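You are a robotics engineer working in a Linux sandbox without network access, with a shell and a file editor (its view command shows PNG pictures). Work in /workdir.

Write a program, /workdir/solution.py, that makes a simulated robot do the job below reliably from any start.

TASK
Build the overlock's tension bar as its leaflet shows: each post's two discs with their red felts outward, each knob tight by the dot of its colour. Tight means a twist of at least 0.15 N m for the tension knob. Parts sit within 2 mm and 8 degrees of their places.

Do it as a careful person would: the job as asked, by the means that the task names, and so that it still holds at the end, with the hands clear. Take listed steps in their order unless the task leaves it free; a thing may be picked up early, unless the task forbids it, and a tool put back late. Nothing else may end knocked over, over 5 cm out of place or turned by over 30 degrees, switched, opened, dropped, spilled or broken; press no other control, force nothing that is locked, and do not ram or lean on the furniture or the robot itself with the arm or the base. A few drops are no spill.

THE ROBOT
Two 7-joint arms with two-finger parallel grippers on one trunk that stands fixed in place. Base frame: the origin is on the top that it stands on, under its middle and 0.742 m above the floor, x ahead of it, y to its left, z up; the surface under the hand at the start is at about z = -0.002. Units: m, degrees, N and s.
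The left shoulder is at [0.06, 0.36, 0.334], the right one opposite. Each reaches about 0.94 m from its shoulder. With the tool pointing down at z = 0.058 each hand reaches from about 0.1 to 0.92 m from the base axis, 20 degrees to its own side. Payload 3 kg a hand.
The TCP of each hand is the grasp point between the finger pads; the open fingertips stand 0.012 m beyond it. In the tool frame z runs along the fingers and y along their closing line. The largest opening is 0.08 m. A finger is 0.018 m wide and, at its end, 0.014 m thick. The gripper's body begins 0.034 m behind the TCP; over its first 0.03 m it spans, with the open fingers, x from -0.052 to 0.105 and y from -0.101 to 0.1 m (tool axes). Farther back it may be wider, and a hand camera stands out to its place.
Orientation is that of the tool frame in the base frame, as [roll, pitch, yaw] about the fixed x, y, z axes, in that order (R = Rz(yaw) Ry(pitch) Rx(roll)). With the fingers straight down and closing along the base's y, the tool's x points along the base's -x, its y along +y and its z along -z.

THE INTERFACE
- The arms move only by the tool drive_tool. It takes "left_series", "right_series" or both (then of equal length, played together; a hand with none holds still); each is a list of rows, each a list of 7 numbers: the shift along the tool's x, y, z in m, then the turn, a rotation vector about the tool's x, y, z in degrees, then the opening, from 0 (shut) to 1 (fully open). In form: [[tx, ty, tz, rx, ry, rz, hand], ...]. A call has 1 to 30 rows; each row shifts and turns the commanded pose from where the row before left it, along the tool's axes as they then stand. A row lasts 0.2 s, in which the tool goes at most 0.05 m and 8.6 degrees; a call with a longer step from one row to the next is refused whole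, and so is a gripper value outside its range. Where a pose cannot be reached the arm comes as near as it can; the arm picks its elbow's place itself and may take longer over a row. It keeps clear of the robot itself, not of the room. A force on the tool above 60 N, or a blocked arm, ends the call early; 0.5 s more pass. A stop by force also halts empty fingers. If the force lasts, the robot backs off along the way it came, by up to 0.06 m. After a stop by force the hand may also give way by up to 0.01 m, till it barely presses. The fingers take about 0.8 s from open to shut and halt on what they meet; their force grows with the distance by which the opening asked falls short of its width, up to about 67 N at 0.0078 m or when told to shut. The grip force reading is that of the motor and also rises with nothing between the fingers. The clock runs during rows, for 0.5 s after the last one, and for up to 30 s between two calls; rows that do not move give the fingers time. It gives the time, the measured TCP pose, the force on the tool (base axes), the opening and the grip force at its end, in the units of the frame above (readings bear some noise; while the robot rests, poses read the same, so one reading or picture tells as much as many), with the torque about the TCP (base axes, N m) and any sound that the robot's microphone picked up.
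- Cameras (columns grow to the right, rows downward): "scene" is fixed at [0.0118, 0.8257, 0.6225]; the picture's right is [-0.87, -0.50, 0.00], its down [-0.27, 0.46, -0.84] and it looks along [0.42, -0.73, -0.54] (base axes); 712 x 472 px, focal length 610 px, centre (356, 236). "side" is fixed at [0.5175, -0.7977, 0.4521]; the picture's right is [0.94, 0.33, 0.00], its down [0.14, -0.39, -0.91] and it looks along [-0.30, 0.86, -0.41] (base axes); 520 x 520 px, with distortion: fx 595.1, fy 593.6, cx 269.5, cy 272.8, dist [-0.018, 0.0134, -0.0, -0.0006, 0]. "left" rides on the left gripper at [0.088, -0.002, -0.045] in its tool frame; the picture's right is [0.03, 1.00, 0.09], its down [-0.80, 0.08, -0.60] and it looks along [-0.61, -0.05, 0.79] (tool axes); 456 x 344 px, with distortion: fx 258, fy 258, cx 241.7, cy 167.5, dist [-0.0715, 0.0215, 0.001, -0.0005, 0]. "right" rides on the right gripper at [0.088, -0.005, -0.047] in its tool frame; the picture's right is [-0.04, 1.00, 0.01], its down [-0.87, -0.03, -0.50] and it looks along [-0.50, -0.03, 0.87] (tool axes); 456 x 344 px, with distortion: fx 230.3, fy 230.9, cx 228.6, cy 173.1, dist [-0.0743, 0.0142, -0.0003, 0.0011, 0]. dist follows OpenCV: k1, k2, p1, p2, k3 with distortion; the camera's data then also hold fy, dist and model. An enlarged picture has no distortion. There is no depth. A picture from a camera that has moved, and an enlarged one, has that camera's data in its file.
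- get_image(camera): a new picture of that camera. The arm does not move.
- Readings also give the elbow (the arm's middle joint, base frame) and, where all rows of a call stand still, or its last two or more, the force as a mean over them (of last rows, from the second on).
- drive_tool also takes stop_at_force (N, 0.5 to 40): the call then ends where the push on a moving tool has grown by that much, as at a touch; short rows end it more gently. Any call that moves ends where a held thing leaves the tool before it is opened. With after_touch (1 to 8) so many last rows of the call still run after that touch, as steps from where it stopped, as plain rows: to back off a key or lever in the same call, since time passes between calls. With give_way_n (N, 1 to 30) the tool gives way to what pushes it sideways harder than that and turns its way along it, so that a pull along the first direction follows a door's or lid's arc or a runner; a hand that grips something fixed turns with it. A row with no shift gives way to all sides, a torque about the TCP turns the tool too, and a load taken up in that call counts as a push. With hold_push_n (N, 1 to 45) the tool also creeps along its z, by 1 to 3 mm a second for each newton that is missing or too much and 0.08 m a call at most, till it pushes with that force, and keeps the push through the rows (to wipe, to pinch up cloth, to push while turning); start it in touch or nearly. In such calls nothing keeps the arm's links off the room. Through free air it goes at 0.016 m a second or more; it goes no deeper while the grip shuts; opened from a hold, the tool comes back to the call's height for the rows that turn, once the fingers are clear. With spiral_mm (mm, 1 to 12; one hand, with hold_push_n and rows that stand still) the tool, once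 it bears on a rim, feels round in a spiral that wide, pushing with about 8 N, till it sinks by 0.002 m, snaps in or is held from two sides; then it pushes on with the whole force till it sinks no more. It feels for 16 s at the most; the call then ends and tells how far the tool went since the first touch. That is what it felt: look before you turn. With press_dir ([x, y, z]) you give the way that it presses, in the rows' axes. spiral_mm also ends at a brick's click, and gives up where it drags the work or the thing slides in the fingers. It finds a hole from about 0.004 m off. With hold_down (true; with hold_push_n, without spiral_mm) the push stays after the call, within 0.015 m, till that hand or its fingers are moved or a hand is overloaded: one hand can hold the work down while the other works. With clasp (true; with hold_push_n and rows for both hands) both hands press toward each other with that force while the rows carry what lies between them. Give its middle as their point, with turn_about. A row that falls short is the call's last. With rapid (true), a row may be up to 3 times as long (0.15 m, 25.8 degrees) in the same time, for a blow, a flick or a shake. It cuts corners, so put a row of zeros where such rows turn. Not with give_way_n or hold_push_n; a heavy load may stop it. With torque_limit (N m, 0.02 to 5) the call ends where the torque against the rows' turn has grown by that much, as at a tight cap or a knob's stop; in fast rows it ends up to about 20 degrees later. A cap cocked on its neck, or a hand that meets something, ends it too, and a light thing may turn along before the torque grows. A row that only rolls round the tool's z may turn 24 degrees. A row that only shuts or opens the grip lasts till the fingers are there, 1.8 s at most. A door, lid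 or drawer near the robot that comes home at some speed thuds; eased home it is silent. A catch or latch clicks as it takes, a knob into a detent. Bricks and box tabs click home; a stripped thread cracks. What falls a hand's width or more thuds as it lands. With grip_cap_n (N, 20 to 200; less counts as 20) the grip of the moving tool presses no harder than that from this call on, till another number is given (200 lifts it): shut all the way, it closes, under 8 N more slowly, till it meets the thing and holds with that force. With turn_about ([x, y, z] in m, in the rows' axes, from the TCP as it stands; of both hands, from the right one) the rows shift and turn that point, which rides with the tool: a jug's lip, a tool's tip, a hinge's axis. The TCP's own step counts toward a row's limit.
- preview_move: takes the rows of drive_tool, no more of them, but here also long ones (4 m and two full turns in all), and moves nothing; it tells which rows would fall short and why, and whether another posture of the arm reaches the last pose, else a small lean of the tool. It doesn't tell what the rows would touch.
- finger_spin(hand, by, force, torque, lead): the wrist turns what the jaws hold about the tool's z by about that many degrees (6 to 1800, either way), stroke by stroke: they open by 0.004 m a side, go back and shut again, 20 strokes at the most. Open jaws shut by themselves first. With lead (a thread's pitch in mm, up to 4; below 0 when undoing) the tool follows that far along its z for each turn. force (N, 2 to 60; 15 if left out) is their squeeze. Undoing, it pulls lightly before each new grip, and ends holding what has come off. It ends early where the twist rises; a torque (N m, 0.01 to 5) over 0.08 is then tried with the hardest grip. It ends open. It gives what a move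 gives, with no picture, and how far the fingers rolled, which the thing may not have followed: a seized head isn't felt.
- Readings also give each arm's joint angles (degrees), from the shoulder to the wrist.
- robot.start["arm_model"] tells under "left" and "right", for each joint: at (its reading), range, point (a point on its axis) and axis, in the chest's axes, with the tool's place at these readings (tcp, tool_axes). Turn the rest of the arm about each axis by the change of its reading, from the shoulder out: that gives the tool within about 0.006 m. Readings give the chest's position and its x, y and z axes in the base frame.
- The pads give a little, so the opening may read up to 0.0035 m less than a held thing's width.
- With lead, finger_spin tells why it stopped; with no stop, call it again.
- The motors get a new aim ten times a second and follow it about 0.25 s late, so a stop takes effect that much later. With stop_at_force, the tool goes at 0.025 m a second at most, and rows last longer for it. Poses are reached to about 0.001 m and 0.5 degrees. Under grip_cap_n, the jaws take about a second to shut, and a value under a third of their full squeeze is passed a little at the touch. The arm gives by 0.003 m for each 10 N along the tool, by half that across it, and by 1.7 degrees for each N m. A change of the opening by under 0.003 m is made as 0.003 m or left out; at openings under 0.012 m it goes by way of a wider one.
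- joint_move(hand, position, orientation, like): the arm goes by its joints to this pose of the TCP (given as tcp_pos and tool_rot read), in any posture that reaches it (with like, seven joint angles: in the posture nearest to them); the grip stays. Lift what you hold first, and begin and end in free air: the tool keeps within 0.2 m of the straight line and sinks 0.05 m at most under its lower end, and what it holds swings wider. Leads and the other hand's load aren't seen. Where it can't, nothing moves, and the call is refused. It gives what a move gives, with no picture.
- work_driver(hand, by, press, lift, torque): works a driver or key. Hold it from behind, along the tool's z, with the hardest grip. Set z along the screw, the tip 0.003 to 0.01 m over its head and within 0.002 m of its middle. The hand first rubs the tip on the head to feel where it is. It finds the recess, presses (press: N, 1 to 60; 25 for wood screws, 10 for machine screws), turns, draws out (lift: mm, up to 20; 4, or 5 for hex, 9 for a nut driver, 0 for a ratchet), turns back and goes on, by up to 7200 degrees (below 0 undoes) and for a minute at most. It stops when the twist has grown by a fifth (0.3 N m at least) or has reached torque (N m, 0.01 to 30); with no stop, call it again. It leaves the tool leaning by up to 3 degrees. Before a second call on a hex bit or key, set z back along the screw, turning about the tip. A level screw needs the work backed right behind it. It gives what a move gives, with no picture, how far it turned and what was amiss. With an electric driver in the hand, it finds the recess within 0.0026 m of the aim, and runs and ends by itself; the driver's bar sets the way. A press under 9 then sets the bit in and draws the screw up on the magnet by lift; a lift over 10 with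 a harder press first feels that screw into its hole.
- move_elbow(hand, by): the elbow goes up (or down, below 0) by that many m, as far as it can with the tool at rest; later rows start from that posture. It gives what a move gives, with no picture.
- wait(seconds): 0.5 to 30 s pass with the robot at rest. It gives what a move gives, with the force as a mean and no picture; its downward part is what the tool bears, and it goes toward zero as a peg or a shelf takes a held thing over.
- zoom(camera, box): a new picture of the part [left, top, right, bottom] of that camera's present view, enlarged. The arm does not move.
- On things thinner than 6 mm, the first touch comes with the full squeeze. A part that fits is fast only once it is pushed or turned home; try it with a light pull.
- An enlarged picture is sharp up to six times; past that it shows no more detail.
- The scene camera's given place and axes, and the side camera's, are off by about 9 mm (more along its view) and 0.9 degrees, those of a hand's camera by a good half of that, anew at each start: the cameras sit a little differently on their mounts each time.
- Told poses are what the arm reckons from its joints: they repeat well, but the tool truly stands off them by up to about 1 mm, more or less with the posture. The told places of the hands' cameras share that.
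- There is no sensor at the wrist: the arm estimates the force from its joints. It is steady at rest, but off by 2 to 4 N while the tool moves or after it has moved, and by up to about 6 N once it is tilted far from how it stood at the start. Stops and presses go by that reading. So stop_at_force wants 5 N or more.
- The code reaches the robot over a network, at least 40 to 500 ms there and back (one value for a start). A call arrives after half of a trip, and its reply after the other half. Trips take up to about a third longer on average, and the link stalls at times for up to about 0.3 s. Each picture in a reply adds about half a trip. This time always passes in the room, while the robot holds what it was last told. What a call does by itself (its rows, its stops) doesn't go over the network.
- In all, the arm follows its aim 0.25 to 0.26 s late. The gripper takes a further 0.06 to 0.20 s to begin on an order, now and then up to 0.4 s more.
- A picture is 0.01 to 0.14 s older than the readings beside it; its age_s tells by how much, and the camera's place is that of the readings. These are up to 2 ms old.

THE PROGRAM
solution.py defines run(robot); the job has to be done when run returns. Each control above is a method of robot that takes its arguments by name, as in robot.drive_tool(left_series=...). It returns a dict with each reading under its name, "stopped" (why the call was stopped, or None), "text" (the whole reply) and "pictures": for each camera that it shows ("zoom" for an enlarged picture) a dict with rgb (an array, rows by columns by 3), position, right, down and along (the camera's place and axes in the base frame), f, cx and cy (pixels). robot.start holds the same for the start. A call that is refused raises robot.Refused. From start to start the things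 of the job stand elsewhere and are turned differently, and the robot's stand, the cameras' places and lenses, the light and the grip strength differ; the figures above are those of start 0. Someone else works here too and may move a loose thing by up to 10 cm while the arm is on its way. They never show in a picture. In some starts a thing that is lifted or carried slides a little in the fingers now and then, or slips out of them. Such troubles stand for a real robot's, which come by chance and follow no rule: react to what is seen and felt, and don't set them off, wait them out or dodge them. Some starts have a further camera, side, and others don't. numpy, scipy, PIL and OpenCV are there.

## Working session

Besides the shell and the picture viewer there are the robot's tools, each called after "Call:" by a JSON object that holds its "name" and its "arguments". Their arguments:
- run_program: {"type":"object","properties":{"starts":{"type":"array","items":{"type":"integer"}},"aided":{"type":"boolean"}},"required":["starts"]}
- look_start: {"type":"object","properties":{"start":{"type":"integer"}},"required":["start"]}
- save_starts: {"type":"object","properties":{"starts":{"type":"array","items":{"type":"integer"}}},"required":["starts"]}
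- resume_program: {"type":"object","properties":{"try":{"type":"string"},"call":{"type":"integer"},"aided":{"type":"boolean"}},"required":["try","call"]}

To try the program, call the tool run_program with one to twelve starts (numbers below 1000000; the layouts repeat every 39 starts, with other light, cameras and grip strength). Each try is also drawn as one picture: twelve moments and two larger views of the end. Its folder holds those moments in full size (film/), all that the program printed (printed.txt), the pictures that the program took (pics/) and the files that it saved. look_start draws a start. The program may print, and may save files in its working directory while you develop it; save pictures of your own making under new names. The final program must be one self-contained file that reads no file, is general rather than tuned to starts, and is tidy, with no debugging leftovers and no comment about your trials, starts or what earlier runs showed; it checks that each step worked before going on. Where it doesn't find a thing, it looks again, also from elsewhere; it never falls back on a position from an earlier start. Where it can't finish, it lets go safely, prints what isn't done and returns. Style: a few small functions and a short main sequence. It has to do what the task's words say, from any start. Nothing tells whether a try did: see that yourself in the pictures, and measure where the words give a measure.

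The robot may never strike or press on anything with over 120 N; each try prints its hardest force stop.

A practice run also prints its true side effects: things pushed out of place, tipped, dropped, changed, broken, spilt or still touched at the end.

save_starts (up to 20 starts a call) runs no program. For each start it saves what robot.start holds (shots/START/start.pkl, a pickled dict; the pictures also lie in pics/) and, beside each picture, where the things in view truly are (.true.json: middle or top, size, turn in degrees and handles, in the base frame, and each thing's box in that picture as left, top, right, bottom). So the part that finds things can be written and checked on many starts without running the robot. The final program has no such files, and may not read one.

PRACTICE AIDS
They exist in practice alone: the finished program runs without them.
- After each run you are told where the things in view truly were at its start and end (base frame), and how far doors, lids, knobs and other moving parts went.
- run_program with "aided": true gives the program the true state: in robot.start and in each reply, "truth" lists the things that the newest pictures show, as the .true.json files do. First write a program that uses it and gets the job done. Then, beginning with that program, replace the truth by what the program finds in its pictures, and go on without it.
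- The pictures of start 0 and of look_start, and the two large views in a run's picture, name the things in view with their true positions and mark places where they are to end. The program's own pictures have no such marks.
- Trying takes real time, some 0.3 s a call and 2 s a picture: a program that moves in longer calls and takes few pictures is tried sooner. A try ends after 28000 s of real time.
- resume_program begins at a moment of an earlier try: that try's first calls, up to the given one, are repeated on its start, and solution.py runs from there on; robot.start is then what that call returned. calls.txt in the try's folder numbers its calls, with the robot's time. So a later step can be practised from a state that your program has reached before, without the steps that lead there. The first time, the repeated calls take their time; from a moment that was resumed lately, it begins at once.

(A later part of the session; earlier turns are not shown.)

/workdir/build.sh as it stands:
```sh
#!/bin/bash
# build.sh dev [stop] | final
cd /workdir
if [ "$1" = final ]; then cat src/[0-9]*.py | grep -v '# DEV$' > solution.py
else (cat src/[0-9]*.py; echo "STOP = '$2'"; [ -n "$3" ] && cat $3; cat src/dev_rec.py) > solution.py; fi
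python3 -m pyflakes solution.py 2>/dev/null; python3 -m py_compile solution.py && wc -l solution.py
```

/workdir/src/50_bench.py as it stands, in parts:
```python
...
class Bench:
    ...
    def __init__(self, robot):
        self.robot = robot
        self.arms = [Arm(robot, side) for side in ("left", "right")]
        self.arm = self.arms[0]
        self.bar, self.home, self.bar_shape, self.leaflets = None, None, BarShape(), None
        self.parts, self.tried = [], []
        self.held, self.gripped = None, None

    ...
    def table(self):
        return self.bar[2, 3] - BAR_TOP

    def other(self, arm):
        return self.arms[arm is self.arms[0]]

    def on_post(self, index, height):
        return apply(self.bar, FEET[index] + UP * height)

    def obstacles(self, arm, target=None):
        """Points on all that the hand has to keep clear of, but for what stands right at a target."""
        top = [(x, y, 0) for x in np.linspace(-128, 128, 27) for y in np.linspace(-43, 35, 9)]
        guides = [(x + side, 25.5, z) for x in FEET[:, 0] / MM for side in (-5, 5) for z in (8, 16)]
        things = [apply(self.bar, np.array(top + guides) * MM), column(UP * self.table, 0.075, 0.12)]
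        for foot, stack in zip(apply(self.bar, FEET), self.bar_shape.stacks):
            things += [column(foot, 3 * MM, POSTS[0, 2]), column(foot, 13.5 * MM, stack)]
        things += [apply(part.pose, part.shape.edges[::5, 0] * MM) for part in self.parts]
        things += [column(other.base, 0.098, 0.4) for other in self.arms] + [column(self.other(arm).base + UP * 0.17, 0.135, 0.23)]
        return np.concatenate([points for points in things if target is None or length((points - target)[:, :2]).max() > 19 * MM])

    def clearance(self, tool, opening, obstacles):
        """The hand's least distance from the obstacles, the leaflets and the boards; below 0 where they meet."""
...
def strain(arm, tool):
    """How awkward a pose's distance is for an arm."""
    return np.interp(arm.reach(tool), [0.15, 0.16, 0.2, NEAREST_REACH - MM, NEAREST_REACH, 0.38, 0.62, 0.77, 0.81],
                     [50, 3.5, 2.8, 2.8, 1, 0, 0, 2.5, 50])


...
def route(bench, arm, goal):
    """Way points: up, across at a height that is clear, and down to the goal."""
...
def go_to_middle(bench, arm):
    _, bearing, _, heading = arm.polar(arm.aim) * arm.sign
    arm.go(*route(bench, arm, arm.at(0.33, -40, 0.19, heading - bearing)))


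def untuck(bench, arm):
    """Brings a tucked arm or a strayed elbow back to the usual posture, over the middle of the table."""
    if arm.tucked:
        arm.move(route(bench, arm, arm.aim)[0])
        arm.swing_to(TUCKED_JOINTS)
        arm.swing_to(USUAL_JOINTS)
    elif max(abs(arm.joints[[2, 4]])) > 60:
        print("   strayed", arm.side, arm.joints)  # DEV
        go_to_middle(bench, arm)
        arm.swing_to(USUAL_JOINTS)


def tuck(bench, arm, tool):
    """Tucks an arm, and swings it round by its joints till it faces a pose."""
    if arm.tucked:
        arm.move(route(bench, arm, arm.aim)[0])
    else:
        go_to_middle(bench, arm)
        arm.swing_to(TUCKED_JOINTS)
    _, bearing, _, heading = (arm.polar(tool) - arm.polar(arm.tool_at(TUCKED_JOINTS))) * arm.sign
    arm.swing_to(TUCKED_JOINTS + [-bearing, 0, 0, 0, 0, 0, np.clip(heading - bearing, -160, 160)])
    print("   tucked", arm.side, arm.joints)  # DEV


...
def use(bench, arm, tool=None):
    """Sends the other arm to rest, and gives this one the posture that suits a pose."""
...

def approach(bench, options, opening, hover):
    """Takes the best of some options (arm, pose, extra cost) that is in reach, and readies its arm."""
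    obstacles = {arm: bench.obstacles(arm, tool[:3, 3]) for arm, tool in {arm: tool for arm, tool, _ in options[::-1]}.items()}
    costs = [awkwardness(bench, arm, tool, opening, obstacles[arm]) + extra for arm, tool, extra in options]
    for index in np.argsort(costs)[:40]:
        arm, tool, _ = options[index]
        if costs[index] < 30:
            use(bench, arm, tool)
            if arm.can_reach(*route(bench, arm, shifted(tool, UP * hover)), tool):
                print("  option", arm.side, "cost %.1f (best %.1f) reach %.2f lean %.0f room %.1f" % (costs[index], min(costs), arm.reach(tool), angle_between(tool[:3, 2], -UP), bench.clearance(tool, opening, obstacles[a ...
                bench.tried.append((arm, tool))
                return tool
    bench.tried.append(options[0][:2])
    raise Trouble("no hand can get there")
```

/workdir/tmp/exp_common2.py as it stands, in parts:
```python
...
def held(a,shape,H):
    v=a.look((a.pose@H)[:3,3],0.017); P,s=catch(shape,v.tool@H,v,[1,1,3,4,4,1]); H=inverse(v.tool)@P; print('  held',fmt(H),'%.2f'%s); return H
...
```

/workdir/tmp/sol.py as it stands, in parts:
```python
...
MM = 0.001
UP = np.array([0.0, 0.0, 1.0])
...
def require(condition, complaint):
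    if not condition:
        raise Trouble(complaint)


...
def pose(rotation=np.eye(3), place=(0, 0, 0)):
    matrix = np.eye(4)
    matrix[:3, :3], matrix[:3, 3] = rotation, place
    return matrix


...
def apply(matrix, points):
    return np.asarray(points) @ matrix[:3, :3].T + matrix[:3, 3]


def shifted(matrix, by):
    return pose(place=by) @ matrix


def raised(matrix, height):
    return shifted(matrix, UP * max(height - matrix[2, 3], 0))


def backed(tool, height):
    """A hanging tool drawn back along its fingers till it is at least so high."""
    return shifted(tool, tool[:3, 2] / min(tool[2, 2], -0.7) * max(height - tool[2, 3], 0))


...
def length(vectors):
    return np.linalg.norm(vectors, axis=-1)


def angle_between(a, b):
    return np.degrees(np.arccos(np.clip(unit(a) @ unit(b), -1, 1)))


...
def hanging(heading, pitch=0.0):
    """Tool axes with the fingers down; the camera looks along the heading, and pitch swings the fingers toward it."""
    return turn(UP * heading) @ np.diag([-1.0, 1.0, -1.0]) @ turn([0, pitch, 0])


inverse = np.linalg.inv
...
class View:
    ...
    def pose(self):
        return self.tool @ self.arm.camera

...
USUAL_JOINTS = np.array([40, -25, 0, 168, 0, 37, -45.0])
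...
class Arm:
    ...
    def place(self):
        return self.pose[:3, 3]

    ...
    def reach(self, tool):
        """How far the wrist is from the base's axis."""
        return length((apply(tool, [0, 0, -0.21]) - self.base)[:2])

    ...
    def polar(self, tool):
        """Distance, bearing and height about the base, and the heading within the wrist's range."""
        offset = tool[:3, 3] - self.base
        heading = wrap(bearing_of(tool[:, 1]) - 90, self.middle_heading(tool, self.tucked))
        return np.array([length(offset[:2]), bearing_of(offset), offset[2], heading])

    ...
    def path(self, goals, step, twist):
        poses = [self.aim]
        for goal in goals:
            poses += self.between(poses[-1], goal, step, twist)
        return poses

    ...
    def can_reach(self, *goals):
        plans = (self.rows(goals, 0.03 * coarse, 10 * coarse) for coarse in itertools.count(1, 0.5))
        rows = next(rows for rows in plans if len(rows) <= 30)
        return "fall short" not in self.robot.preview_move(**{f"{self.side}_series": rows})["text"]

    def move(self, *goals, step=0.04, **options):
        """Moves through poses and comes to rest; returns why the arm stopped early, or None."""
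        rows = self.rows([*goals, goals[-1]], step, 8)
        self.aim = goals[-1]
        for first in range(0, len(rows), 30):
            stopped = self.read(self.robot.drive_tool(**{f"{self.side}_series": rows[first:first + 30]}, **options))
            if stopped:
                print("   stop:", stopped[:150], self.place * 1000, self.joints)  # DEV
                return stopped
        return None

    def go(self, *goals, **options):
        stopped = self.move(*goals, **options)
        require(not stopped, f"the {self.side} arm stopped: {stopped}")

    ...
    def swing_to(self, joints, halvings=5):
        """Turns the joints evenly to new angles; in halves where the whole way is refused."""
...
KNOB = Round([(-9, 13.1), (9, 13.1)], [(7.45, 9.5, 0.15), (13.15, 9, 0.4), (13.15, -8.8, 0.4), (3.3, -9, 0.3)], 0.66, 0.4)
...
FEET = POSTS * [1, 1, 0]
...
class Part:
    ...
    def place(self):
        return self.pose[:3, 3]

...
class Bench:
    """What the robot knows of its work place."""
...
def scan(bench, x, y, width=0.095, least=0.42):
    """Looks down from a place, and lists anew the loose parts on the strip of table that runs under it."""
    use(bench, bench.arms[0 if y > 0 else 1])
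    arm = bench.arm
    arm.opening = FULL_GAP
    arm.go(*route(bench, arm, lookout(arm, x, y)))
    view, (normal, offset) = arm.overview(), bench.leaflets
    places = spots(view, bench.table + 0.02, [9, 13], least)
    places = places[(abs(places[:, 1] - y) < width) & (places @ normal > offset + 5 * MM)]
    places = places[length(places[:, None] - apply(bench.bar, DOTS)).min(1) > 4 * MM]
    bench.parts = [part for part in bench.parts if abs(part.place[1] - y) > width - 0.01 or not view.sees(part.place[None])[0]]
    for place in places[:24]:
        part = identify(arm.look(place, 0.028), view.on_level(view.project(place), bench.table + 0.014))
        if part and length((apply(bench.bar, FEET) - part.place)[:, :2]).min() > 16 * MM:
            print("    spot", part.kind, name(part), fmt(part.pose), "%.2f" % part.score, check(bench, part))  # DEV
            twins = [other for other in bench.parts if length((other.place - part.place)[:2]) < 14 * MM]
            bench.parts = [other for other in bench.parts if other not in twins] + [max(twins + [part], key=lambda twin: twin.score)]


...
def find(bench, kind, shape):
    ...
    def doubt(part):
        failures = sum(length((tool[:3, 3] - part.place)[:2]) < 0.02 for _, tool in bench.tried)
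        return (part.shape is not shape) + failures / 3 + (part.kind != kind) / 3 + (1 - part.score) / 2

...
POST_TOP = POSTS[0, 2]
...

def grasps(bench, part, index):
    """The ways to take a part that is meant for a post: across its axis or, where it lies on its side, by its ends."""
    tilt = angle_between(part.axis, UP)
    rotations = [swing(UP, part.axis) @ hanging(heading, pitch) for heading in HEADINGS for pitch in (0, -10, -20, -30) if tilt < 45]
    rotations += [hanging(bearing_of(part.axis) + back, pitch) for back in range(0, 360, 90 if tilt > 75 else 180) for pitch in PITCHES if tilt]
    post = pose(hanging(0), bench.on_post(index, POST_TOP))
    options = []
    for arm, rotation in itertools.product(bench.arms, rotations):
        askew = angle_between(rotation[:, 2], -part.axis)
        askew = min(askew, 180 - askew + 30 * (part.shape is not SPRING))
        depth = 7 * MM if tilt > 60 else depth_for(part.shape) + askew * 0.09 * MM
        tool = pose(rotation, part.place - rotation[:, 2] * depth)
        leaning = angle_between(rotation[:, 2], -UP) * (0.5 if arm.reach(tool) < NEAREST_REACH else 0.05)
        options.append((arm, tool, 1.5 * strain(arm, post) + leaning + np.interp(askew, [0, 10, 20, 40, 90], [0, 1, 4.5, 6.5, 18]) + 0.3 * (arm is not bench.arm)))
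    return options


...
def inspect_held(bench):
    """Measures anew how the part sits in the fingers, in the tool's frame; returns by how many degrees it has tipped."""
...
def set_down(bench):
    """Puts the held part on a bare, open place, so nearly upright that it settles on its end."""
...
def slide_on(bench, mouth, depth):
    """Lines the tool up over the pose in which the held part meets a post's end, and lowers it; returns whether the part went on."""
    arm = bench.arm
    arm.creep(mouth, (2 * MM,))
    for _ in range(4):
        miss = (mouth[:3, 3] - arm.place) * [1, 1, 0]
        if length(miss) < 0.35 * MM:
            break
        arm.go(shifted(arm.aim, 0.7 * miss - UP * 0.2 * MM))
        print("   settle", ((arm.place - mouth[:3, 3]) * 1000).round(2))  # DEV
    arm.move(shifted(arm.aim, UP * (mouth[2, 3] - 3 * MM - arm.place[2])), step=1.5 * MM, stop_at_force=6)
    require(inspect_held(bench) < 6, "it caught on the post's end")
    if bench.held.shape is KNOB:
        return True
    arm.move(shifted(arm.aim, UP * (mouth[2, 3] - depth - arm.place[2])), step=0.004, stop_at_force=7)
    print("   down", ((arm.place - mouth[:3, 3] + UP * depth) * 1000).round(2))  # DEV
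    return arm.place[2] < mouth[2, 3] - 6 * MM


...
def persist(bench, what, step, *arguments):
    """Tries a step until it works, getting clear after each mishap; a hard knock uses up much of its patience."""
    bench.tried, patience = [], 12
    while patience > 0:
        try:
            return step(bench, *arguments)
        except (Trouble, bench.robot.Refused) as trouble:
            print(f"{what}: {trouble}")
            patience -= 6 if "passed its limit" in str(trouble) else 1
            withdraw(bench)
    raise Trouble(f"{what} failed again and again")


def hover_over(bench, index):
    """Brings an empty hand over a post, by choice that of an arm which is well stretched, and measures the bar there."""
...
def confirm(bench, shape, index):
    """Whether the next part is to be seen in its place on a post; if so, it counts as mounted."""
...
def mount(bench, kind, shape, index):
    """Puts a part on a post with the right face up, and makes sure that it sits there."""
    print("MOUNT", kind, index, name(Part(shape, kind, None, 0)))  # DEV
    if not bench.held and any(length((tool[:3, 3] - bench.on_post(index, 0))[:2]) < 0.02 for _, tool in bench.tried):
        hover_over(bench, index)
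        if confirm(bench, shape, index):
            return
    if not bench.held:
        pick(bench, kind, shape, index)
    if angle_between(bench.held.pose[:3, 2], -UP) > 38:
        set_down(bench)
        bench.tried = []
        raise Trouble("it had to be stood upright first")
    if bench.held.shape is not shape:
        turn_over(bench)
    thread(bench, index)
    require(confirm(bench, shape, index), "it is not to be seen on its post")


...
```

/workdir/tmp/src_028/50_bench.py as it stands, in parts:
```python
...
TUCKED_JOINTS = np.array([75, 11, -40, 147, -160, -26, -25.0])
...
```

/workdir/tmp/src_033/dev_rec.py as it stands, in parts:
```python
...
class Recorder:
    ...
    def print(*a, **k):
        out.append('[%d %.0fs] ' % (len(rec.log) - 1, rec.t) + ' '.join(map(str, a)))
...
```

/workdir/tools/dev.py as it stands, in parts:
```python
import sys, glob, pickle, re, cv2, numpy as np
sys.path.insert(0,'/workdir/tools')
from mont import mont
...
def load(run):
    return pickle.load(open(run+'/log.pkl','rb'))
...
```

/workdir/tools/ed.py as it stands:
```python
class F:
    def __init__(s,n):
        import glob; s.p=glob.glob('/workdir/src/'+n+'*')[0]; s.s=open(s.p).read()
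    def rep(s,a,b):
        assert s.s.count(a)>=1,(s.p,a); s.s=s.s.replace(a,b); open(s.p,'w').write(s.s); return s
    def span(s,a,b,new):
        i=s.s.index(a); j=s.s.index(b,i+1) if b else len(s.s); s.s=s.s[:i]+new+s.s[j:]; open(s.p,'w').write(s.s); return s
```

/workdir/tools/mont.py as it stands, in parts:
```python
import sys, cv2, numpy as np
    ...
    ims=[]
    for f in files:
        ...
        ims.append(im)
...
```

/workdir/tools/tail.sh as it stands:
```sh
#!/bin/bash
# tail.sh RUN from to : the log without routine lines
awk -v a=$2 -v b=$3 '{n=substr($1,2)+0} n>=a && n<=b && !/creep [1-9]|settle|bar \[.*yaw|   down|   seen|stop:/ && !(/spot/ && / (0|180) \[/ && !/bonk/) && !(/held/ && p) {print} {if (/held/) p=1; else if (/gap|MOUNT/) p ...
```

View /workdir/runs/036_start14/film.png

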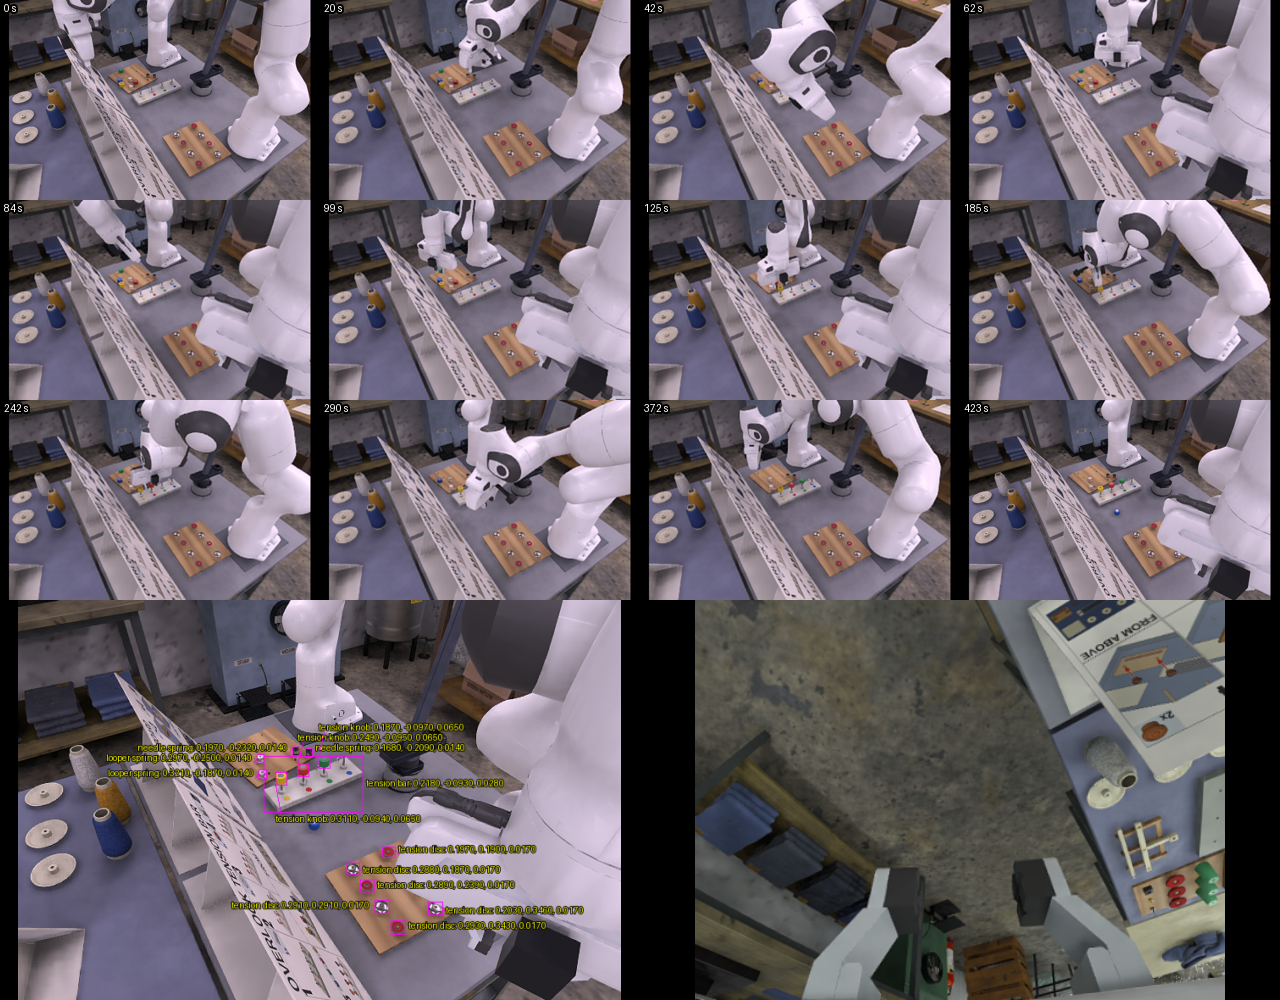

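```bash
cd /workdir && cat > tmp/t_prev.py <<'EOF'
import sys; sys.path.insert(0,'/workdir/tools')
from dev import *
log=load(sys.argv[1])
for i in range(int(sys.argv[2]),int(sys.argv[3])):
    n,kw,r,_=log[i]
    if n in('preview_move',) : print(i,n,len(list(kw.values())[0]),r['text'][:420].replace('\n',' '))
    elif n=='drive_tool': print(i,n,r['left_joint angles'],r['left_elbow'],[l for l in r['text'].split('\n') if 'reach' in l])
EOF
python3 tmp/t_prev.py runs/036_start14 196 207; python3 tmp/t_prev.py runs/036_start14 259 268; python3 tmp/t_prev.py runs/036_start14 276 280; grep "option\|strayed\|MOUNT\|TIGHTEN" runs/032_start14/out.txt | grep -A4 " 3 [a-z]*$\|TIGHTEN 3" | cut -c1-130
```

```text
197 preview_move 26 left hand would fall short: row 21 (row 21: the arm would meet the other arm; short by 0.01 m and 1.0 degrees; another posture of the arm reaches the last pose)
198 preview_move 25 left hand would fall short: row 21 (row 21: the arm would meet the other arm; short by 0.01 m and 0.0 degrees; another posture of the arm reaches the last pose)
199 preview_move 25 left hand would fall short: row 21 (row 21: the arm would meet the other arm; short by 0.01 m and 1.0 degrees; another posture of the arm reaches the last pose)
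200 preview_move 25 left hand would fall short: row 21 (row 21: the arm would meet the other arm; short by 0.009 m and 0.0 degrees; another posture of the arm reaches the last pose)
201 preview_move 26 left hand would fall short: row 21 (row 21: the arm would meet the other arm; short by 0.009 m and 1.0 degrees; another posture of the arm reaches the last pose)
202 preview_move 26 left hand would fall short: row 21 (row 21: the arm would meet the other arm; short by 0.01 m and 0.0 degrees; another posture of the arm reaches the last pose)
203 preview_move 25 every row is in reach
204 drive_tool [42.4, 59.0, 41.9, 73.1, -40.2, 62.7, -75.4] [0.2459, 0.115, 0.4441] ['left hand out of reach, approached as far as the arm can: row 16 (row 16: the arm would meet the other arm; short by 0.009 m and 1.0 degrees)']
205 drive_tool [42.3, 58.9, 41.9, 73.4, -40.3, 62.5, -75.3] [0.247, 0.1159, 0.445] []
206 drive_tool [42.3, 58.9, 41.9, 73.4, -40.3, 62.5, -75.3] [0.247, 0.1159, 0.445] []
259 drive_tool [60.7, 46.5, 5.2, 91.5, -5.0, 42.1, 38.3] [0.1941, 0.1071, 0.4921] []
261 preview_move 26 left hand would fall short: row 16, 17, 18, 19, 20, 21, 22, 23, 24, 25, 26 (row 16: the arm would meet the other arm; short by 0.009 m and 7.0 degrees; another posture of the arm reaches the last pose)
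262 preview_move 27 left hand would fall short: row 16, 17, 18, 19, 20, 21, 22, 23, 24, 25, 26, 27 (row 16: the arm would meet the other arm; short by 0.006 m and 5.0 degrees; another posture of the arm reaches the last pose)
263 preview_move 25 left hand would fall short: row 16, 17, 18, 19, 20, 21, 22, 23, 24, 25 (row 16: the arm would meet the other arm; short by 0.011 m and 8.0 degrees; another posture of the arm reaches the last pose)
264 preview_move 24 left hand would fall short: row 16, 17, 18, 19, 20, 21, 22, 23, 24 (row 16: the arm would meet the other arm; short by 0.012 m and 8.0 degrees; another posture of the arm reaches the last pose)
265 preview_move 23 left hand would fall short: row 10 (row 10: the arm would meet the other arm; short by 0.017 m and 9.0 degrees; another posture of the arm reaches the last pose)
266 preview_move 22 left hand would fall short: row 9, 10, 11, 12, 13, 14, 15, 16, 17, 18, 19, 20, 21, 22 (row 9: the arm would meet the other arm; short by 0.005 m and 2.0 degrees; another posture of the arm reaches the last pose)
267 preview_move 28 left hand would fall short: row 13, 14, 15, 16, 17, 18, 19, 20 (row 13: the arm would meet the other arm; short by 0.013 m and 2.0 degrees; another posture of the arm reaches the last pose)
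276 preview_move 28 left hand would fall short: row 13, 14, 15, 16, 17, 18, 19, 20 (row 13: the arm would meet the other arm; short by 0.022 m and 7.0 degrees; another posture of the arm reaches the last pose)
277 drive_tool [60.2, 40.2, 5.8, 92.7, -4.5, 47.4, 38.1] [0.1851, 0.1241, 0.522] []
278 preview_move 25 left hand would fall short: row 15, 16, 17, 18, 19, 20, 21, 22, 23, 24, 25 (row 15: the arm would meet the other arm; short by 0.009 m and 7.0 degrees; another posture of the arm reaches the last pose)
279 preview_move 26 left hand would fall short: row 15, 16, 17, 18, 19, 20, 21, 22, 23, 24, 25, 26 (row 15: the arm would meet the other arm; short by 0.006 m and 5.0 degrees; another posture of the arm reaches the last pose)
[239 237s] MOUNT disc 3 dome
[247 259s]   option left cost 3.1 (best 3.1) reach 0.29 lean 0 room 13.4 [   0.2855  -36.9895    0.0213 -225.    ]
[262 277s]   option left cost 5.3 (best 5.3) reach 0.47 lean 1 room 1.0 [  0.464  -81.9167   0.0333 -88.1088]
[281 296s] MOUNT disc 0 felt
[283 302s]   option right cost 1.0 (best 1.0) reach 0.64 lean 0 room 34.8 [  0.6415  69.1153   0.0204 120.    ]
--
[384 429s] MOUNT disc 3 felt
[386 435s]   option right cost 7.8 (best 7.8) reach 0.63 lean 20 room 14.0 [  0.6686  77.7565   0.0214 135.    ]
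[404 469s]   option right cost 9.8 (best 9.8) reach 0.24 lean 20 room 1.3 [  0.2671  75.8814   0.0385 136.7733]
[419 483s] MOUNT black spring 0 spri
[424 496s]   option left cost 3.1 (best 3.1) reach 0.61 lean 10 room 5.4 [   0.6084  -76.7521    0.0265 -165.    ]
--
[516 591s] MOUNT white spring 3 spri
[517 591s]   option left cost 0.6 (best 0.6) reach 0.65 lean 0 room 9.7 [   0.6543  -68.6867    0.0314 -105.    ]
[530 602s]   option left cost 1.9 (best 1.1) reach 0.46 lean 0 room 7.8 [   0.4638  -82.074     0.0555 -208.3096]
[545 620s] MOUNT yellow knob 0 knob
[548 628s]   option right cost 3.8 (best 3.8) reach 0.32 lean 0 room 2.7 [ 0.3248 23.7882  0.0228 30.    ]
--
[696 1228s] MOUNT blue knob 3 knob
[697 1228s]   option left cost 1.6 (best 1.6) reach 0.69 lean 0 room 12.4 [  0.692  -65.1175   0.0252 -30.    ]
[710 1242s]   option left cost 1.9 (best 1.0) reach 0.46 lean 0 room 28.2 [   0.4624  -82.0142    0.0774 -207.4474]
[726 1261s] TIGHTEN 3
[727 1261s]   option left cost 2.6 (best 2.6) reach 0.46 lean 0 room 16.5 [   0.4619  -82.1003    0.0687 -180.    ]
```

```bash
cd /workdir && python3 - <<'EOF'
import json,glob,numpy as np
for s in sorted(glob.glob('shots/*'),key=lambda s:int(s.split('/')[1])):
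    f=glob.glob(s+'/pics/*scene*.true.json')
    if not f: continue
    T=json.load(open(f[0])); T=T if isinstance(T,list) else T.get('things',T)
    b=[t for t in T if t['name']=='tension bar'][0]
    c=np.array(b['centre'][:2]); a=np.radians([v for k,v in b.items() if k in('yaw','turn','turned')][0]); d=np.array([np.cos(a),np.sin(a)])*0.093
    p=min(c+d,c-d,key=lambda p:p[0]); print(s,c,round(np.degrees(a)),p.round(3))
EOF
```

```text
shots/0 [0.214 0.026] 81 [ 0.199 -0.066]
shots/1 [0.357 0.027] 19 [ 0.269 -0.003]
shots/2 [0.264 0.065] -10 [0.172 0.081]
shots/3 [0.25 0.09] 6 [0.158 0.08 ]
shots/4 [0.274 0.033] -73 [0.247 0.122]
shots/5 [0.332 0.037] -103 [ 0.311 -0.054]
shots/6 [ 0.259 -0.081] -178 [ 0.166 -0.084]
shots/7 [0.249 0.087] -83 [0.238 0.179]
shots/8 [0.211 0.11 ] -82 [0.198 0.202]
shots/9 [0.266 0.019] -26 [0.182 0.06 ]
shots/10 [0.423 0.02 ] -108 [ 0.394 -0.068]
shots/11 [0.325 0.014] 95 [0.317 0.107]
shots/12 [0.318 0.05 ] -16 [0.229 0.076]
shots/13 [0.288 0.051] -137 [ 0.22  -0.012]
shots/14 [ 0.217 -0.094] -179 [ 0.124 -0.096]
shots/15 [ 0.302 -0.026] 83 [ 0.291 -0.118]
shots/16 [0.302 0.038] -65 [0.263 0.122]
shots/17 [0.202 0.03 ] 74 [ 0.176 -0.059]
shots/18 [0.289 0.063] -175 [0.196 0.055]
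shots/19 [0.25  0.023] 71 [ 0.22  -0.065]
shots/39 [0.214 0.026] 81 [ 0.199 -0.066]
shots/41 [0.264 0.065] -10 [0.172 0.081]
shots/47 [0.211 0.11 ] -82 [0.198 0.202]
shots/58 [0.25  0.023] 71 [ 0.22  -0.065]
shots/78 [0.214 0.026] 81 [ 0.199 -0.066]
shots/80 [0.264 0.065] -10 [0.172 0.081]
shots/86 [0.211 0.11 ] -82 [0.198 0.202]
shots/97 [0.25  0.023] 71 [ 0.22  -0.065]
shots/117 [0.214 0.026] 81 [ 0.199 -0.066]
```

```bash
cd /workdir && grep -n "the knob" runs/036_start18/out.txt runs/036_start2/out.txt | cut -c1-240; tools/tail.sh runs/036_start18 150 240 130 | grep -v "REL\|spin\|creep" | head -40;  tools/tail.sh runs/036_start2 150 290 130 | grep -v "REL\|spin\|creep" | head -50
```

```text
runs/036_start18/out.txt:74:[159 206s] the knob: the right arm stopped: stopped in row 8 (right hand): the held thing left the tool; the commanded pose is now the measured one
runs/036_start18/out.txt:116:[242 357s] the knob: it is no longer where it was
runs/036_start2/out.txt:70:[175 268s] the knob: it slipped out of the fingers
runs/036_start2/out.txt:88:[215 348s] the knob: it had to be stood upright first
runs/036_start2/out.txt:98:[228 370s] the knob: it lies differently
runs/036_start2/out.txt:112:[250 414s] the knob: it had to be stood upright first
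runs/036_start2/out.txt:121:[264 427s] the knob: it is no longer where it was
[152 194s] part [ 372.48 -168.82 14.49] ax [ 1. -0.8] TRUE tension knob 0 [ 0.5 1.2 -0.5]
[155 201s] gap 24.8 [ 34.1 17.6 -0.7 158.9 8.4 3.6 -50.2]
[157 203s] held [ 1.19 -0.02 9.7 ] ax [ 0.4 -0.5] 0.93
[158 203s] option right cost 0.0 (best 0.0) reach 0.50 lean 1 room 11.0 [ 0.4969 58.647 0.0769 95.3661]
[161 209s] MOUNT red knob 1 knob
[162 209s] option right cost 1.1 (best 1.1) reach 0.50 lean 0 room 15.4 [ 0.4959 58.5514 0.0692 135. ]
[168 212s] on post None [ 0.18 0.59 46.69] ax [1. 0.7] 0.16
[172 224s] spot black spring spri [400.8 67.48 7.52] ax [-16.1 0.3] 0.75 TRUE none
[179 238s] spot blue knob knob [ 356. -123.86 14.73] ax [ 0.2 -0.4] 0.96 TRUE none
[183 238s] option right cost 0.0 (best 0.0) reach 0.44 lean 0 room 30.9 [ 0.4384 46.47 0.0165 90. ]
[187 248s] part [361.85 -42.01 7.36] ax [ 0.1 -0.4] TRUE tension knob 0 [-0.1 -0. 0.4]
[190 254s] gap 25.1 [ 38. 24.1 5.8 145.9 -13.4 10.5 -33.5]
[192 256s] held [ 0.42 -0.03 11.37] ax [ 0.2 -0.1] 0.94
[193 256s] option right cost 1.2 (best 1.2) reach 0.50 lean 0 room 22.0 [ 0.4968 58.4381 0.0785 50.3339]
[212 275s] on post red knob [ 0.49 0.3 46.32] ax [-0.2 0.1] 0.94
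[213 275s] option right cost 1.3 (best 1.3) reach 0.50 lean 0 room 20.6 [ 0.4968 58.4119 0.0691 180. ]
[219 281s] on post red knob [-0.59 0.06 46.93] ax [-0.1 -0.3] 0.95
[224 322s] on post red knob [ 1.21 0.41 45.79] ax [0.8 0.5] 0.97
[225 324s] MOUNT green knob 2 knob
[227 330s] option left cost 2.8 (best 2.8) reach 0.74 lean 0 room 17.2 [ 0.7444 -72.4704 0.0171 -120. ]
[152 224s] on post yellow knob [-1.07 0.27 46.1 ] ax [-1.2 0.1] 0.98
[153 226s] MOUNT red knob 1 knob
[157 244s] tucked left [ 23.4 13.5 -53.2 148.2 -154.3 -27.3 -52.3]
[158 244s] option left cost 4.1 (best 4.1) reach 0.25 lean 0 room 10.1 [ 0.2527 21.8369 0.0182 -180. ]
[160 246s] part [294.67 453.33 11.66] ax [0.3 0.4] TRUE tension knob 0 [0.7 0.3 0.7]
[163 253s] gap 25.4 [ -16. 21.2 -18.7 154.2 -131.7 -8.7 -81.7]
[165 255s] held [-0.82 0.02 10.62] ax [ 0.2 -0. ] 0.96
[170 266s] option left cost 0.7 (best 0.7) reach 0.33 lean 0 room 11.1 [ 0.3335 -58.8342 0.0734 -99.9771]
[175 268s] the knob: it slipped out of the fingers
[177 274s] MOUNT red knob 1 knob
[179 279s] option right cost 2.2 (best 2.2) reach 0.47 lean 0 room 15.4 [ 0.4665 68.1774 0.065 120. ]
[185 285s] on post None [-0.45 0.15 47.24] ax [0.9 1. ] 0.16
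[189 299s] spot spring spri [145.11 84.2 3.87] ax [24. -2.4] 0.71 TRUE none
[190 299s] spot red knob knob [303.07 160.75 9.33] ax [ 30.6 -59.4] 0.92 TRUE tension knob 90 [ 0.1 -0.2 2.3]
[198 313s] option right cost 18.6 (best 18.6) reach 0.57 lean 0 room 14.4 [ 0.5747 64.9913 0.0163 30.5983]
[202 322s] part [302.12 161.4 8.09] ax [ 30.2 -59.8] TRUE tension knob 90 [-0.9 0.4 1.1]
[205 329s] gap 18.1 [ 85.8 38.8 -18.8 118.1 26.7 27.1 16.5]
[207 331s] held [0.71 0.06 8.12] ax [-1. 88.9] 0.98
[210 335s] option right cost 22.6 (best 22.6) reach 0.38 lean 0 room 38.9 [ 0.3786 52.6035 0.0151 90. ]
[215 348s] the knob: it had to be stood upright first
[217 352s] MOUNT red knob 1 knob
[222 356s] spot red knob knob [290.48 -59.26 11.67] ax [-87.9 -0.6] 0.95 TRUE tension knob 90 [1.5 0.7 4.7]
[224 356s] option right cost 14.3 (best 14.3) reach 0.33 lean 24 room 16.9 [ 0.3772 52.8954 0.0181 180.6309]
[228 370s] other red knob knob [288.65 -59.43 7.55] ax [89.3 0.1] 0.95 TRUE tension knob 90 [-0.4 0.6 0.5]
[228 370s] the knob: it lies differently
[230 375s] MOUNT red knob 1 knob
[230 375s] strayed right [ 90.9 3. -38.9 158.3 -84.5 18.7 -46.8]
[233 380s] option right cost 14.0 (best 14.0) reach 0.44 lean 24 room 11.3 [ 0.3794 52.4186 0.0139 0.141 ]
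[237 386s] part [289.3 -59.22 7.42] ax [89.2 0.4] TRUE tension knob 90 [0.3 0.8 0.4]
[240 393s] gap 26.1 [ 33.6 23.8 13. 144.3 24.3 32.8 22.9]
[242 396s] held [0.05 0.02 6.67] ax [-63.2 -0.4] 0.93
[245 399s] option right cost 10.5 (best 10.5) reach 0.40 lean 24 room 7.0 [ 0.3784 52.1445 0.0153 150. ]
[250 414s] the knob: it had to be stood upright first
[252 418s] MOUNT red knob 1 knob
[253 418s] option right cost 0.1 (best 0.1) reach 0.38 lean 0 room 38.4 [ 0.3786 52.5076 0.0198 105. ]
[264 427s] the knob: it is no longer where it was
[266 436s] MOUNT red knob 1 knob
[267 436s] option right cost 0.2 (best 0.2) reach 0.38 lean 0 room 31.5 [ 0.3811 50.2008 0.0136 60. ]
[271 443s] part [303.79 -66.75 2.54] ax [-0.8 -0.5] TRUE tension knob 0 [ 0.8 1.2 -0.5]
[274 449s] gap 25.4 [ 48.5 21. 0.9 155.9 -3.4 3.1 -7.5]
[276 451s] held [ 0.44 -0. 10.4 ] ax [0.9 0.2] 0.95
[277 451s] option right cost 0.2 (best 0.2) reach 0.47 lean 1 room 11.0 [ 0.468 68.1525 0.0729 80.1038]
```

```bash
cd /workdir && cat > tmp/exp_trunk.py <<'EOF'
def run(robot):
    bench = Bench(robot)
    for arm in bench.arms:
        arm.opening = 0.03
        arm.go(raised(arm.aim, arm.rest[2, 3]), arm.rest)
    for arm in bench.arms[:1]:
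        for J in (USUAL_JOINTS, [20, -25, 20, 160, 0, 40, -45], [60, -25, -20, 160, 0, 40, -45], [45, 10, 0, 150, 0, 20, -45], [20, 15, 25, 148, -15, 22, -45], [0, 20, 45, 148, -35, 25, -45], [70, 15, -25, 148, 15, 22, -45]):
            arm.swing_to(np.array(J, float)); print("POSTURE", arm.joints, arm.place)
            for x, y in ((0.124, -0.098), (0.11, -0.05), (0.11, 0), (0.11, 0.05), (0.14, -0.12), (0.14, 0), (0.16, -0.1)):
                out = ''
                for h in range(-270, 30, 30):
                    tool = pose(hanging(h * arm.sign), [x, y * arm.sign, 0.04])
                    out += '#' if arm.can_reach(backed(arm.aim, 0.115), backed(tool, 0.115), tool) else '.'
                print("  ", x, y, out)
    print("DONE")
EOF
./build.sh dev x tmp/exp_trunk.py
```

```text
1424 solution.py
```

Call:
{"name": "run_program", "arguments": {"starts": [14], "aided": true}}

```text
start 14: the program ran to its end; ended at 74 s after 501 calls; force stops 0; side effects: none; picture: runs/037_start14/film.png
truly, at the start (base frame, m): tension bar middle [0.217, -0.094, 0.028], turned -179.0 degrees; tension disc middle [0.203, 0.346, 0.017], turned 71.0 degrees; tension disc middle [0.293, 0.343, 0.017], turned -81.0 degrees; needle spring middle [0.168, -0.209, 0.014], turned -138.0 degrees; tension disc middle [0.291, 0.291, 0.017], turned -107.0 degrees; tension disc middle [0.201, 0.294, 0.017], turned -103.0 degrees; needle spring middle [0.197, -0.232, 0.014], turned -74.0 degrees; tension disc middle [0.199, 0.242, 0.017], turned 77.0 degrees; tension disc middle [0.289, 0.239, 0.017], turned -64.0 degrees; looper spring middle [0.321, -0.187, 0.014], turned 151.0 degrees; tension disc middle [0.288, 0.187, 0.017], turned -96.0 degrees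; tension disc middle [0.197, 0.19, 0.017], turned -95.0 degrees; looper spring middle [0.297, -0.25, 0.014], turned 11.0 degrees; tension knob middle [0.357, -0.23, 0.015], turned 40.0 degrees; tension knob middle [0.282, -0.213, 0.015], turned -133.0 degrees; tension knob middle [0.309, -0.349, 0.015], turned 134.0 degrees
truly, at the end (base frame, m): tension bar middle [0.217, -0.094, 0.028], turned -179.0 degrees; tension disc middle [0.203, 0.346, 0.017], turned 71.0 degrees; tension disc middle [0.293, 0.343, 0.017], turned -81.0 degrees; tension disc middle [0.291, 0.291, 0.017], turned -107.0 degrees; tension disc middle [0.201, 0.294, 0.017], turned -103.0 degrees; needle spring middle [0.197, -0.232, 0.014], turned -74.0 degrees; tension disc middle [0.199, 0.242, 0.017], turned 77.0 degrees; tension disc middle [0.289, 0.239, 0.017], turned -64.0 degrees; looper spring middle [0.321, -0.187, 0.014], turned 151.0 degrees; tension disc middle [0.288, 0.187, 0.017], turned -96.0 degrees; tension disc middle [0.197, 0.19, 0.017], turned -95.0 degrees; looper spring middle [0.297, -0.25, 0.014], turned 11.0 degrees; tension knob middle [0.357, -0.23, 0.015], turned 40.0 degrees; tension knob middle [0.282, -0.213, 0.015], turned -133.0 degrees; tension knob middle [0.309, -0.349, 0.015], turned 134.0 degrees; tension knob middle [0.351, -0.269, 0.015], turned 31.0 degrees
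real 82 s [501 66s] DONE
```

```bash
cd /workdir && cut -d' ' -f3- runs/037_start14/out.txt | awk '/POSTURE/{printf "\n%s\n", $0; next} {printf "%s", $0}'
```

```text
POSTURE [ 39.9 -24.9   0.2 167.9   0.1  37.2 -44.8] [0.3094 0.1501 0.191 ]
   0.124 -0.098 ##########   0.11 -0.05 #####.##.#   0.11 0 .#####.##.   0.11 0.05 #.#####.##   0.14 -0.12 ##########   0.14 0 ##########   0.16 -0.1 ##########
POSTURE [ 20.7 -24.9  19.2 160.1  -0.4  40.  -44.6] [0.3627 0.1397 0.2356]
   0.124 -0.098 ##########   0.11 -0.05 .####.##.#   0.11 0 .#####.##.   0.11 0.05 #.#####.##   0.14 -0.12 ##########   0.14 0 ##########   0.16 -0.1 ##########
POSTURE [ 58.7 -24.7 -18.6 159.9   1.   40.1 -45.5] [0.3295 0.0997 0.2356]
   0.124 -0.098 ##########   0.11 -0.05 .####.##.#   0.11 0 .#####.##.   0.11 0.05 #.#####.##   0.14 -0.12 ##########   0.14 0 ##########   0.16 -0.1 ##########
POSTURE [ 44.4  10.    0.5 150.   -1.1  20.  -44.2] [0.3665 0.0539 0.0912]
   0.124 -0.098 ##########   0.11 -0.05 #####.##.#   0.11 0 .#####.##.   0.11 0.05 #.#####.##   0.14 -0.12 ##########   0.14 0 ##########   0.16 -0.1 ##########
POSTURE [ 19.9  15.   25.1 148.1 -15.3  21.8 -44.7] [0.3458 0.0397 0.0724]
   0.124 -0.098 ##########   0.11 -0.05 #####.##.#   0.11 0 .#####.##.   0.11 0.05 #.#####.##   0.14 -0.12 ##########   0.14 0 ##########   0.16 -0.1 ##########
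POSTURE [  0.8  19.7  44.2 148.2 -34.8  24.5 -45.1] [0.3205 0.0314 0.0685]
   0.124 -0.098 ##########   0.11 -0.05 #####.##.#   0.11 0 .#####.##.   0.11 0.05 #.#####.##   0.14 -0.12 ##########   0.14 0 ##########   0.16 -0.1 ##########
POSTURE [ 67.4  14.7 -22.8 148.   13.   22.  -43.5] [0.3803 0.0742 0.0727]
   0.124 -0.098 ##########   0.11 -0.05 #####.##.#   0.11 0 .#####.##.   0.11 0.05 #.#####.##   0.14 -0.12 ##########   0.14 0 ##########   0.16 -0.1 ##########DONE
```

```bash
cd /workdir && python3 - <<'EOF'
import sys; sys.path.insert(0,'tools')
from ed import F
f=F('50')
f.span('def untuck(','def tuck(','''def straighten(bench, arm):
    """Brings an arm back to the usual posture, over the middle of the table."""
    if arm.tucked:
        arm.move(route(bench, arm, arm.aim)[0])
        arm.swing_to(TUCKED_JOINTS)
    else:
        go_to_middle(bench, arm)
    arm.swing_to(USUAL_JOINTS)


def untuck(bench, arm):
    """Straightens an arm that is tucked or whose elbow has strayed."""
    if max(abs(arm.joints[[2, 4]])) > 60:
        straighten(bench, arm)


''')
f.rep('def approach(','''def gets_to(bench, arm, tool, hover):
    """Readies an arm for a pose, and tells whether it gets there: from where it is, or else from the usual posture."""
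    use(bench, arm, tool)
    above = shifted(tool, UP * hover)
    if arm.can_reach(*route(bench, arm, above), tool):
        return True
    if arm.tucked or length(arm.joints - USUAL_JOINTS) < 10:
        return False
    print("   straighten", arm.side, arm.joints)  # DEV
    straighten(bench, arm)
    return arm.can_reach(*route(bench, arm, above), tool)


def approach(''')
f.span('''        if costs[index] < 30:
''','''    bench.tried.append(options[0][:2])''','''        if costs[index] < 30 and gets_to(bench, arm, tool, hover):
            print("  option", arm.side, "cost %.1f (best %.1f) reach %.2f lean %.0f room %.1f" % (costs[index], min(costs), arm.reach(tool), angle_between(tool[:3, 2], -UP), bench.clearance(tool, opening, obstacles[arm]) * 1000), arm.polar(tool))  # DEV
            bench.tried.append((arm, tool))
            return tool
''')
f.rep('''        self.parts, self.tried = [], []
''','''        self.parts, self.tried, self.shunned = [], [], None
''')
f.rep('''    def obstacles(self''','''    def attempts(self, place, arm=None):
        """How often an arm, or either, has been sent to a place during this step."""
        return sum(arm in (None, other) and length((tool[:3, 3] - place)[:2]) < 0.02 for other, tool in self.tried)

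    def is_loose(self, place):
        """Whether a part at this place would be neither on a post nor inside the bar."""
        local = apply(inverse(self.bar), place)
        return length((FEET - local)[:, :2]).min() > 16 * MM and (local[2] > -2 * MM or any(abs(local[:2]) > [0.128, 0.035]))

    def obstacles(self''')
f=F('60')
f.rep('if part and length((apply(bench.bar, FEET) - part.place)[:, :2]).min() > 16 * MM:','if part and bench.is_loose(part.place):')
f.rep('''        failures = sum(length((tool[:3, 3] - part.place)[:2]) < 0.02 for _, tool in bench.tried)
        return (part.shape is not shape) + failures / 3 +''','''        return (part.shape is not shape) + bench.attempts(part.place) / 3 +''')
f=F('70')
f.rep('def grasps(bench, part, index):','def grasps(bench, part, shape, index):').rep('grasps(bench, part, index)','grasps(bench, part, shape, index)')
f.rep('''    post = pose(hanging(0), bench.on_post(index, POST_TOP))
    options = []
''','''    post = pose(hanging(0), bench.on_post(index, POST_TOP))
    fitters = {arm: arm if part.shape is shape else bench.other(arm) for arm in bench.arms}
    costs = {arm: 1.5 * strain(fitter, post) + 15 * (fitter is bench.shunned) + 0.3 * (arm is not bench.arm) for arm, fitter in fitters.items()}
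    options = []
''')
f.rep('''        options.append((arm, tool, 1.5 * strain(arm, post) + leaning + np.interp(askew, [0, 10, 20, 40, 90], [0, 1, 4.5, 6.5, 18]) + 0.3 * (arm is not bench.arm)))
''','''        options.append((arm, tool, costs[arm] + leaning + np.interp(askew, [0, 10, 20, 40, 90], [0, 1, 4.5, 6.5, 18])))
''')
f.rep('''    arm.move(shifted(arm.aim, UP * (mouth[2, 3] - 3 * MM - arm.place[2])), step=1.5 * MM, stop_at_force=6)
    require(inspect_held(bench) < 6, "it caught on the post's end")
    if bench.held.shape is KNOB:
        return True
''','''    screwed = bench.held.shape is KNOB
    arm.move(shifted(arm.aim, UP * (mouth[2, 3] + (MM if screwed else -3 * MM) - arm.place[2])), step=1.5 * MM, stop_at_force=6)
    require(inspect_held(bench) < 6, "it caught on the post's end")
    if screwed:
        return True
''')
f.rep('''    """Lines the tool up over the pose in which the held part meets a post's end, and lowers it; returns whether the part went on."""''',
'''    """Lines the tool up over the pose in which the held part meets a post's end, and lowers it; returns whether the part went on.
    A knob is not pressed on: it settles on the thread when it is let go."""''')
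f.rep('''    bench.tried, patience = [], 12
''','''    bench.tried, bench.shunned, patience = [], None, 12
''')
f.rep('''    if not bench.held and any(length((tool[:3, 3] - bench.on_post(index, 0))[:2]) < 0.02 for _, tool in bench.tried):
        hover_over(bench, index)
        if confirm(bench, shape, index):
            return
''','''    foot = bench.on_post(index, 0)
    if not bench.held and bench.attempts(foot):
        hover_over(bench, index)
        if confirm(bench, shape, index):
            return
    if bench.held and not bench.shunned and bench.attempts(foot, bench.arm) > 2:
        bench.shunned = bench.arm
        set_down(bench)
''')
EOF
./build.sh dev x; sed -n '/^def approach/,$p' src/50_bench.py
```

```text
1440 solution.py
def approach(bench, options, opening, hover):
    """Takes the best of some options (arm, pose, extra cost) that is in reach, and readies its arm."""
    obstacles = {arm: bench.obstacles(arm, tool[:3, 3]) for arm, tool in {arm: tool for arm, tool, _ in options[::-1]}.items()}
    costs = [awkwardness(bench, arm, tool, opening, obstacles[arm]) + extra for arm, tool, extra in options]
    for index in np.argsort(costs)[:40]:
        arm, tool, _ = options[index]
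        if costs[index] < 30 and gets_to(bench, arm, tool, hover):
            print("  option", arm.side, "cost %.1f (best %.1f) reach %.2f lean %.0f room %.1f" % (costs[index], min(costs), arm.reach(tool), angle_between(tool[:3, 2], -UP), bench.clearance(tool, opening, obstacles[arm]) * 1000), arm.polar(tool))  # DEV
            bench.tried.append((arm, tool))
            return tool
    bench.tried.append(options[0][:2])
    raise Trouble("no hand can get there")
```

```bash
cd /workdir && rm -rf tmp/src_038 && cp -r src tmp/src_038 && df -h /workdir | tail -1 && cat tools/sum.py
```

```text
/dev/vda        252G  5.6G   76G   7% /
import sys,re,collections
for f in sys.argv[1:]:
    L=open(f+'/out.txt').read().split('\n')
    print('==',f,[l for l in L if l][-1][:80], [l.split('] ')[1][:8] for l in L if 'PARTS' in l])
    C=collections.OrderedDict()
    for l in L:
        if re.search(r'\] (the |poke|tight|Giving|LOST|!|getting|spill)',l): C.setdefault(re.sub(r'\d+','#',l.split('] ',1)[1])[:125],[]).append(l.split()[0][1:])
    for k,v in C.items(): print('   ',','.join(v[:3]),'x%d'%len(v) if len(v)>3 else '',k)
```

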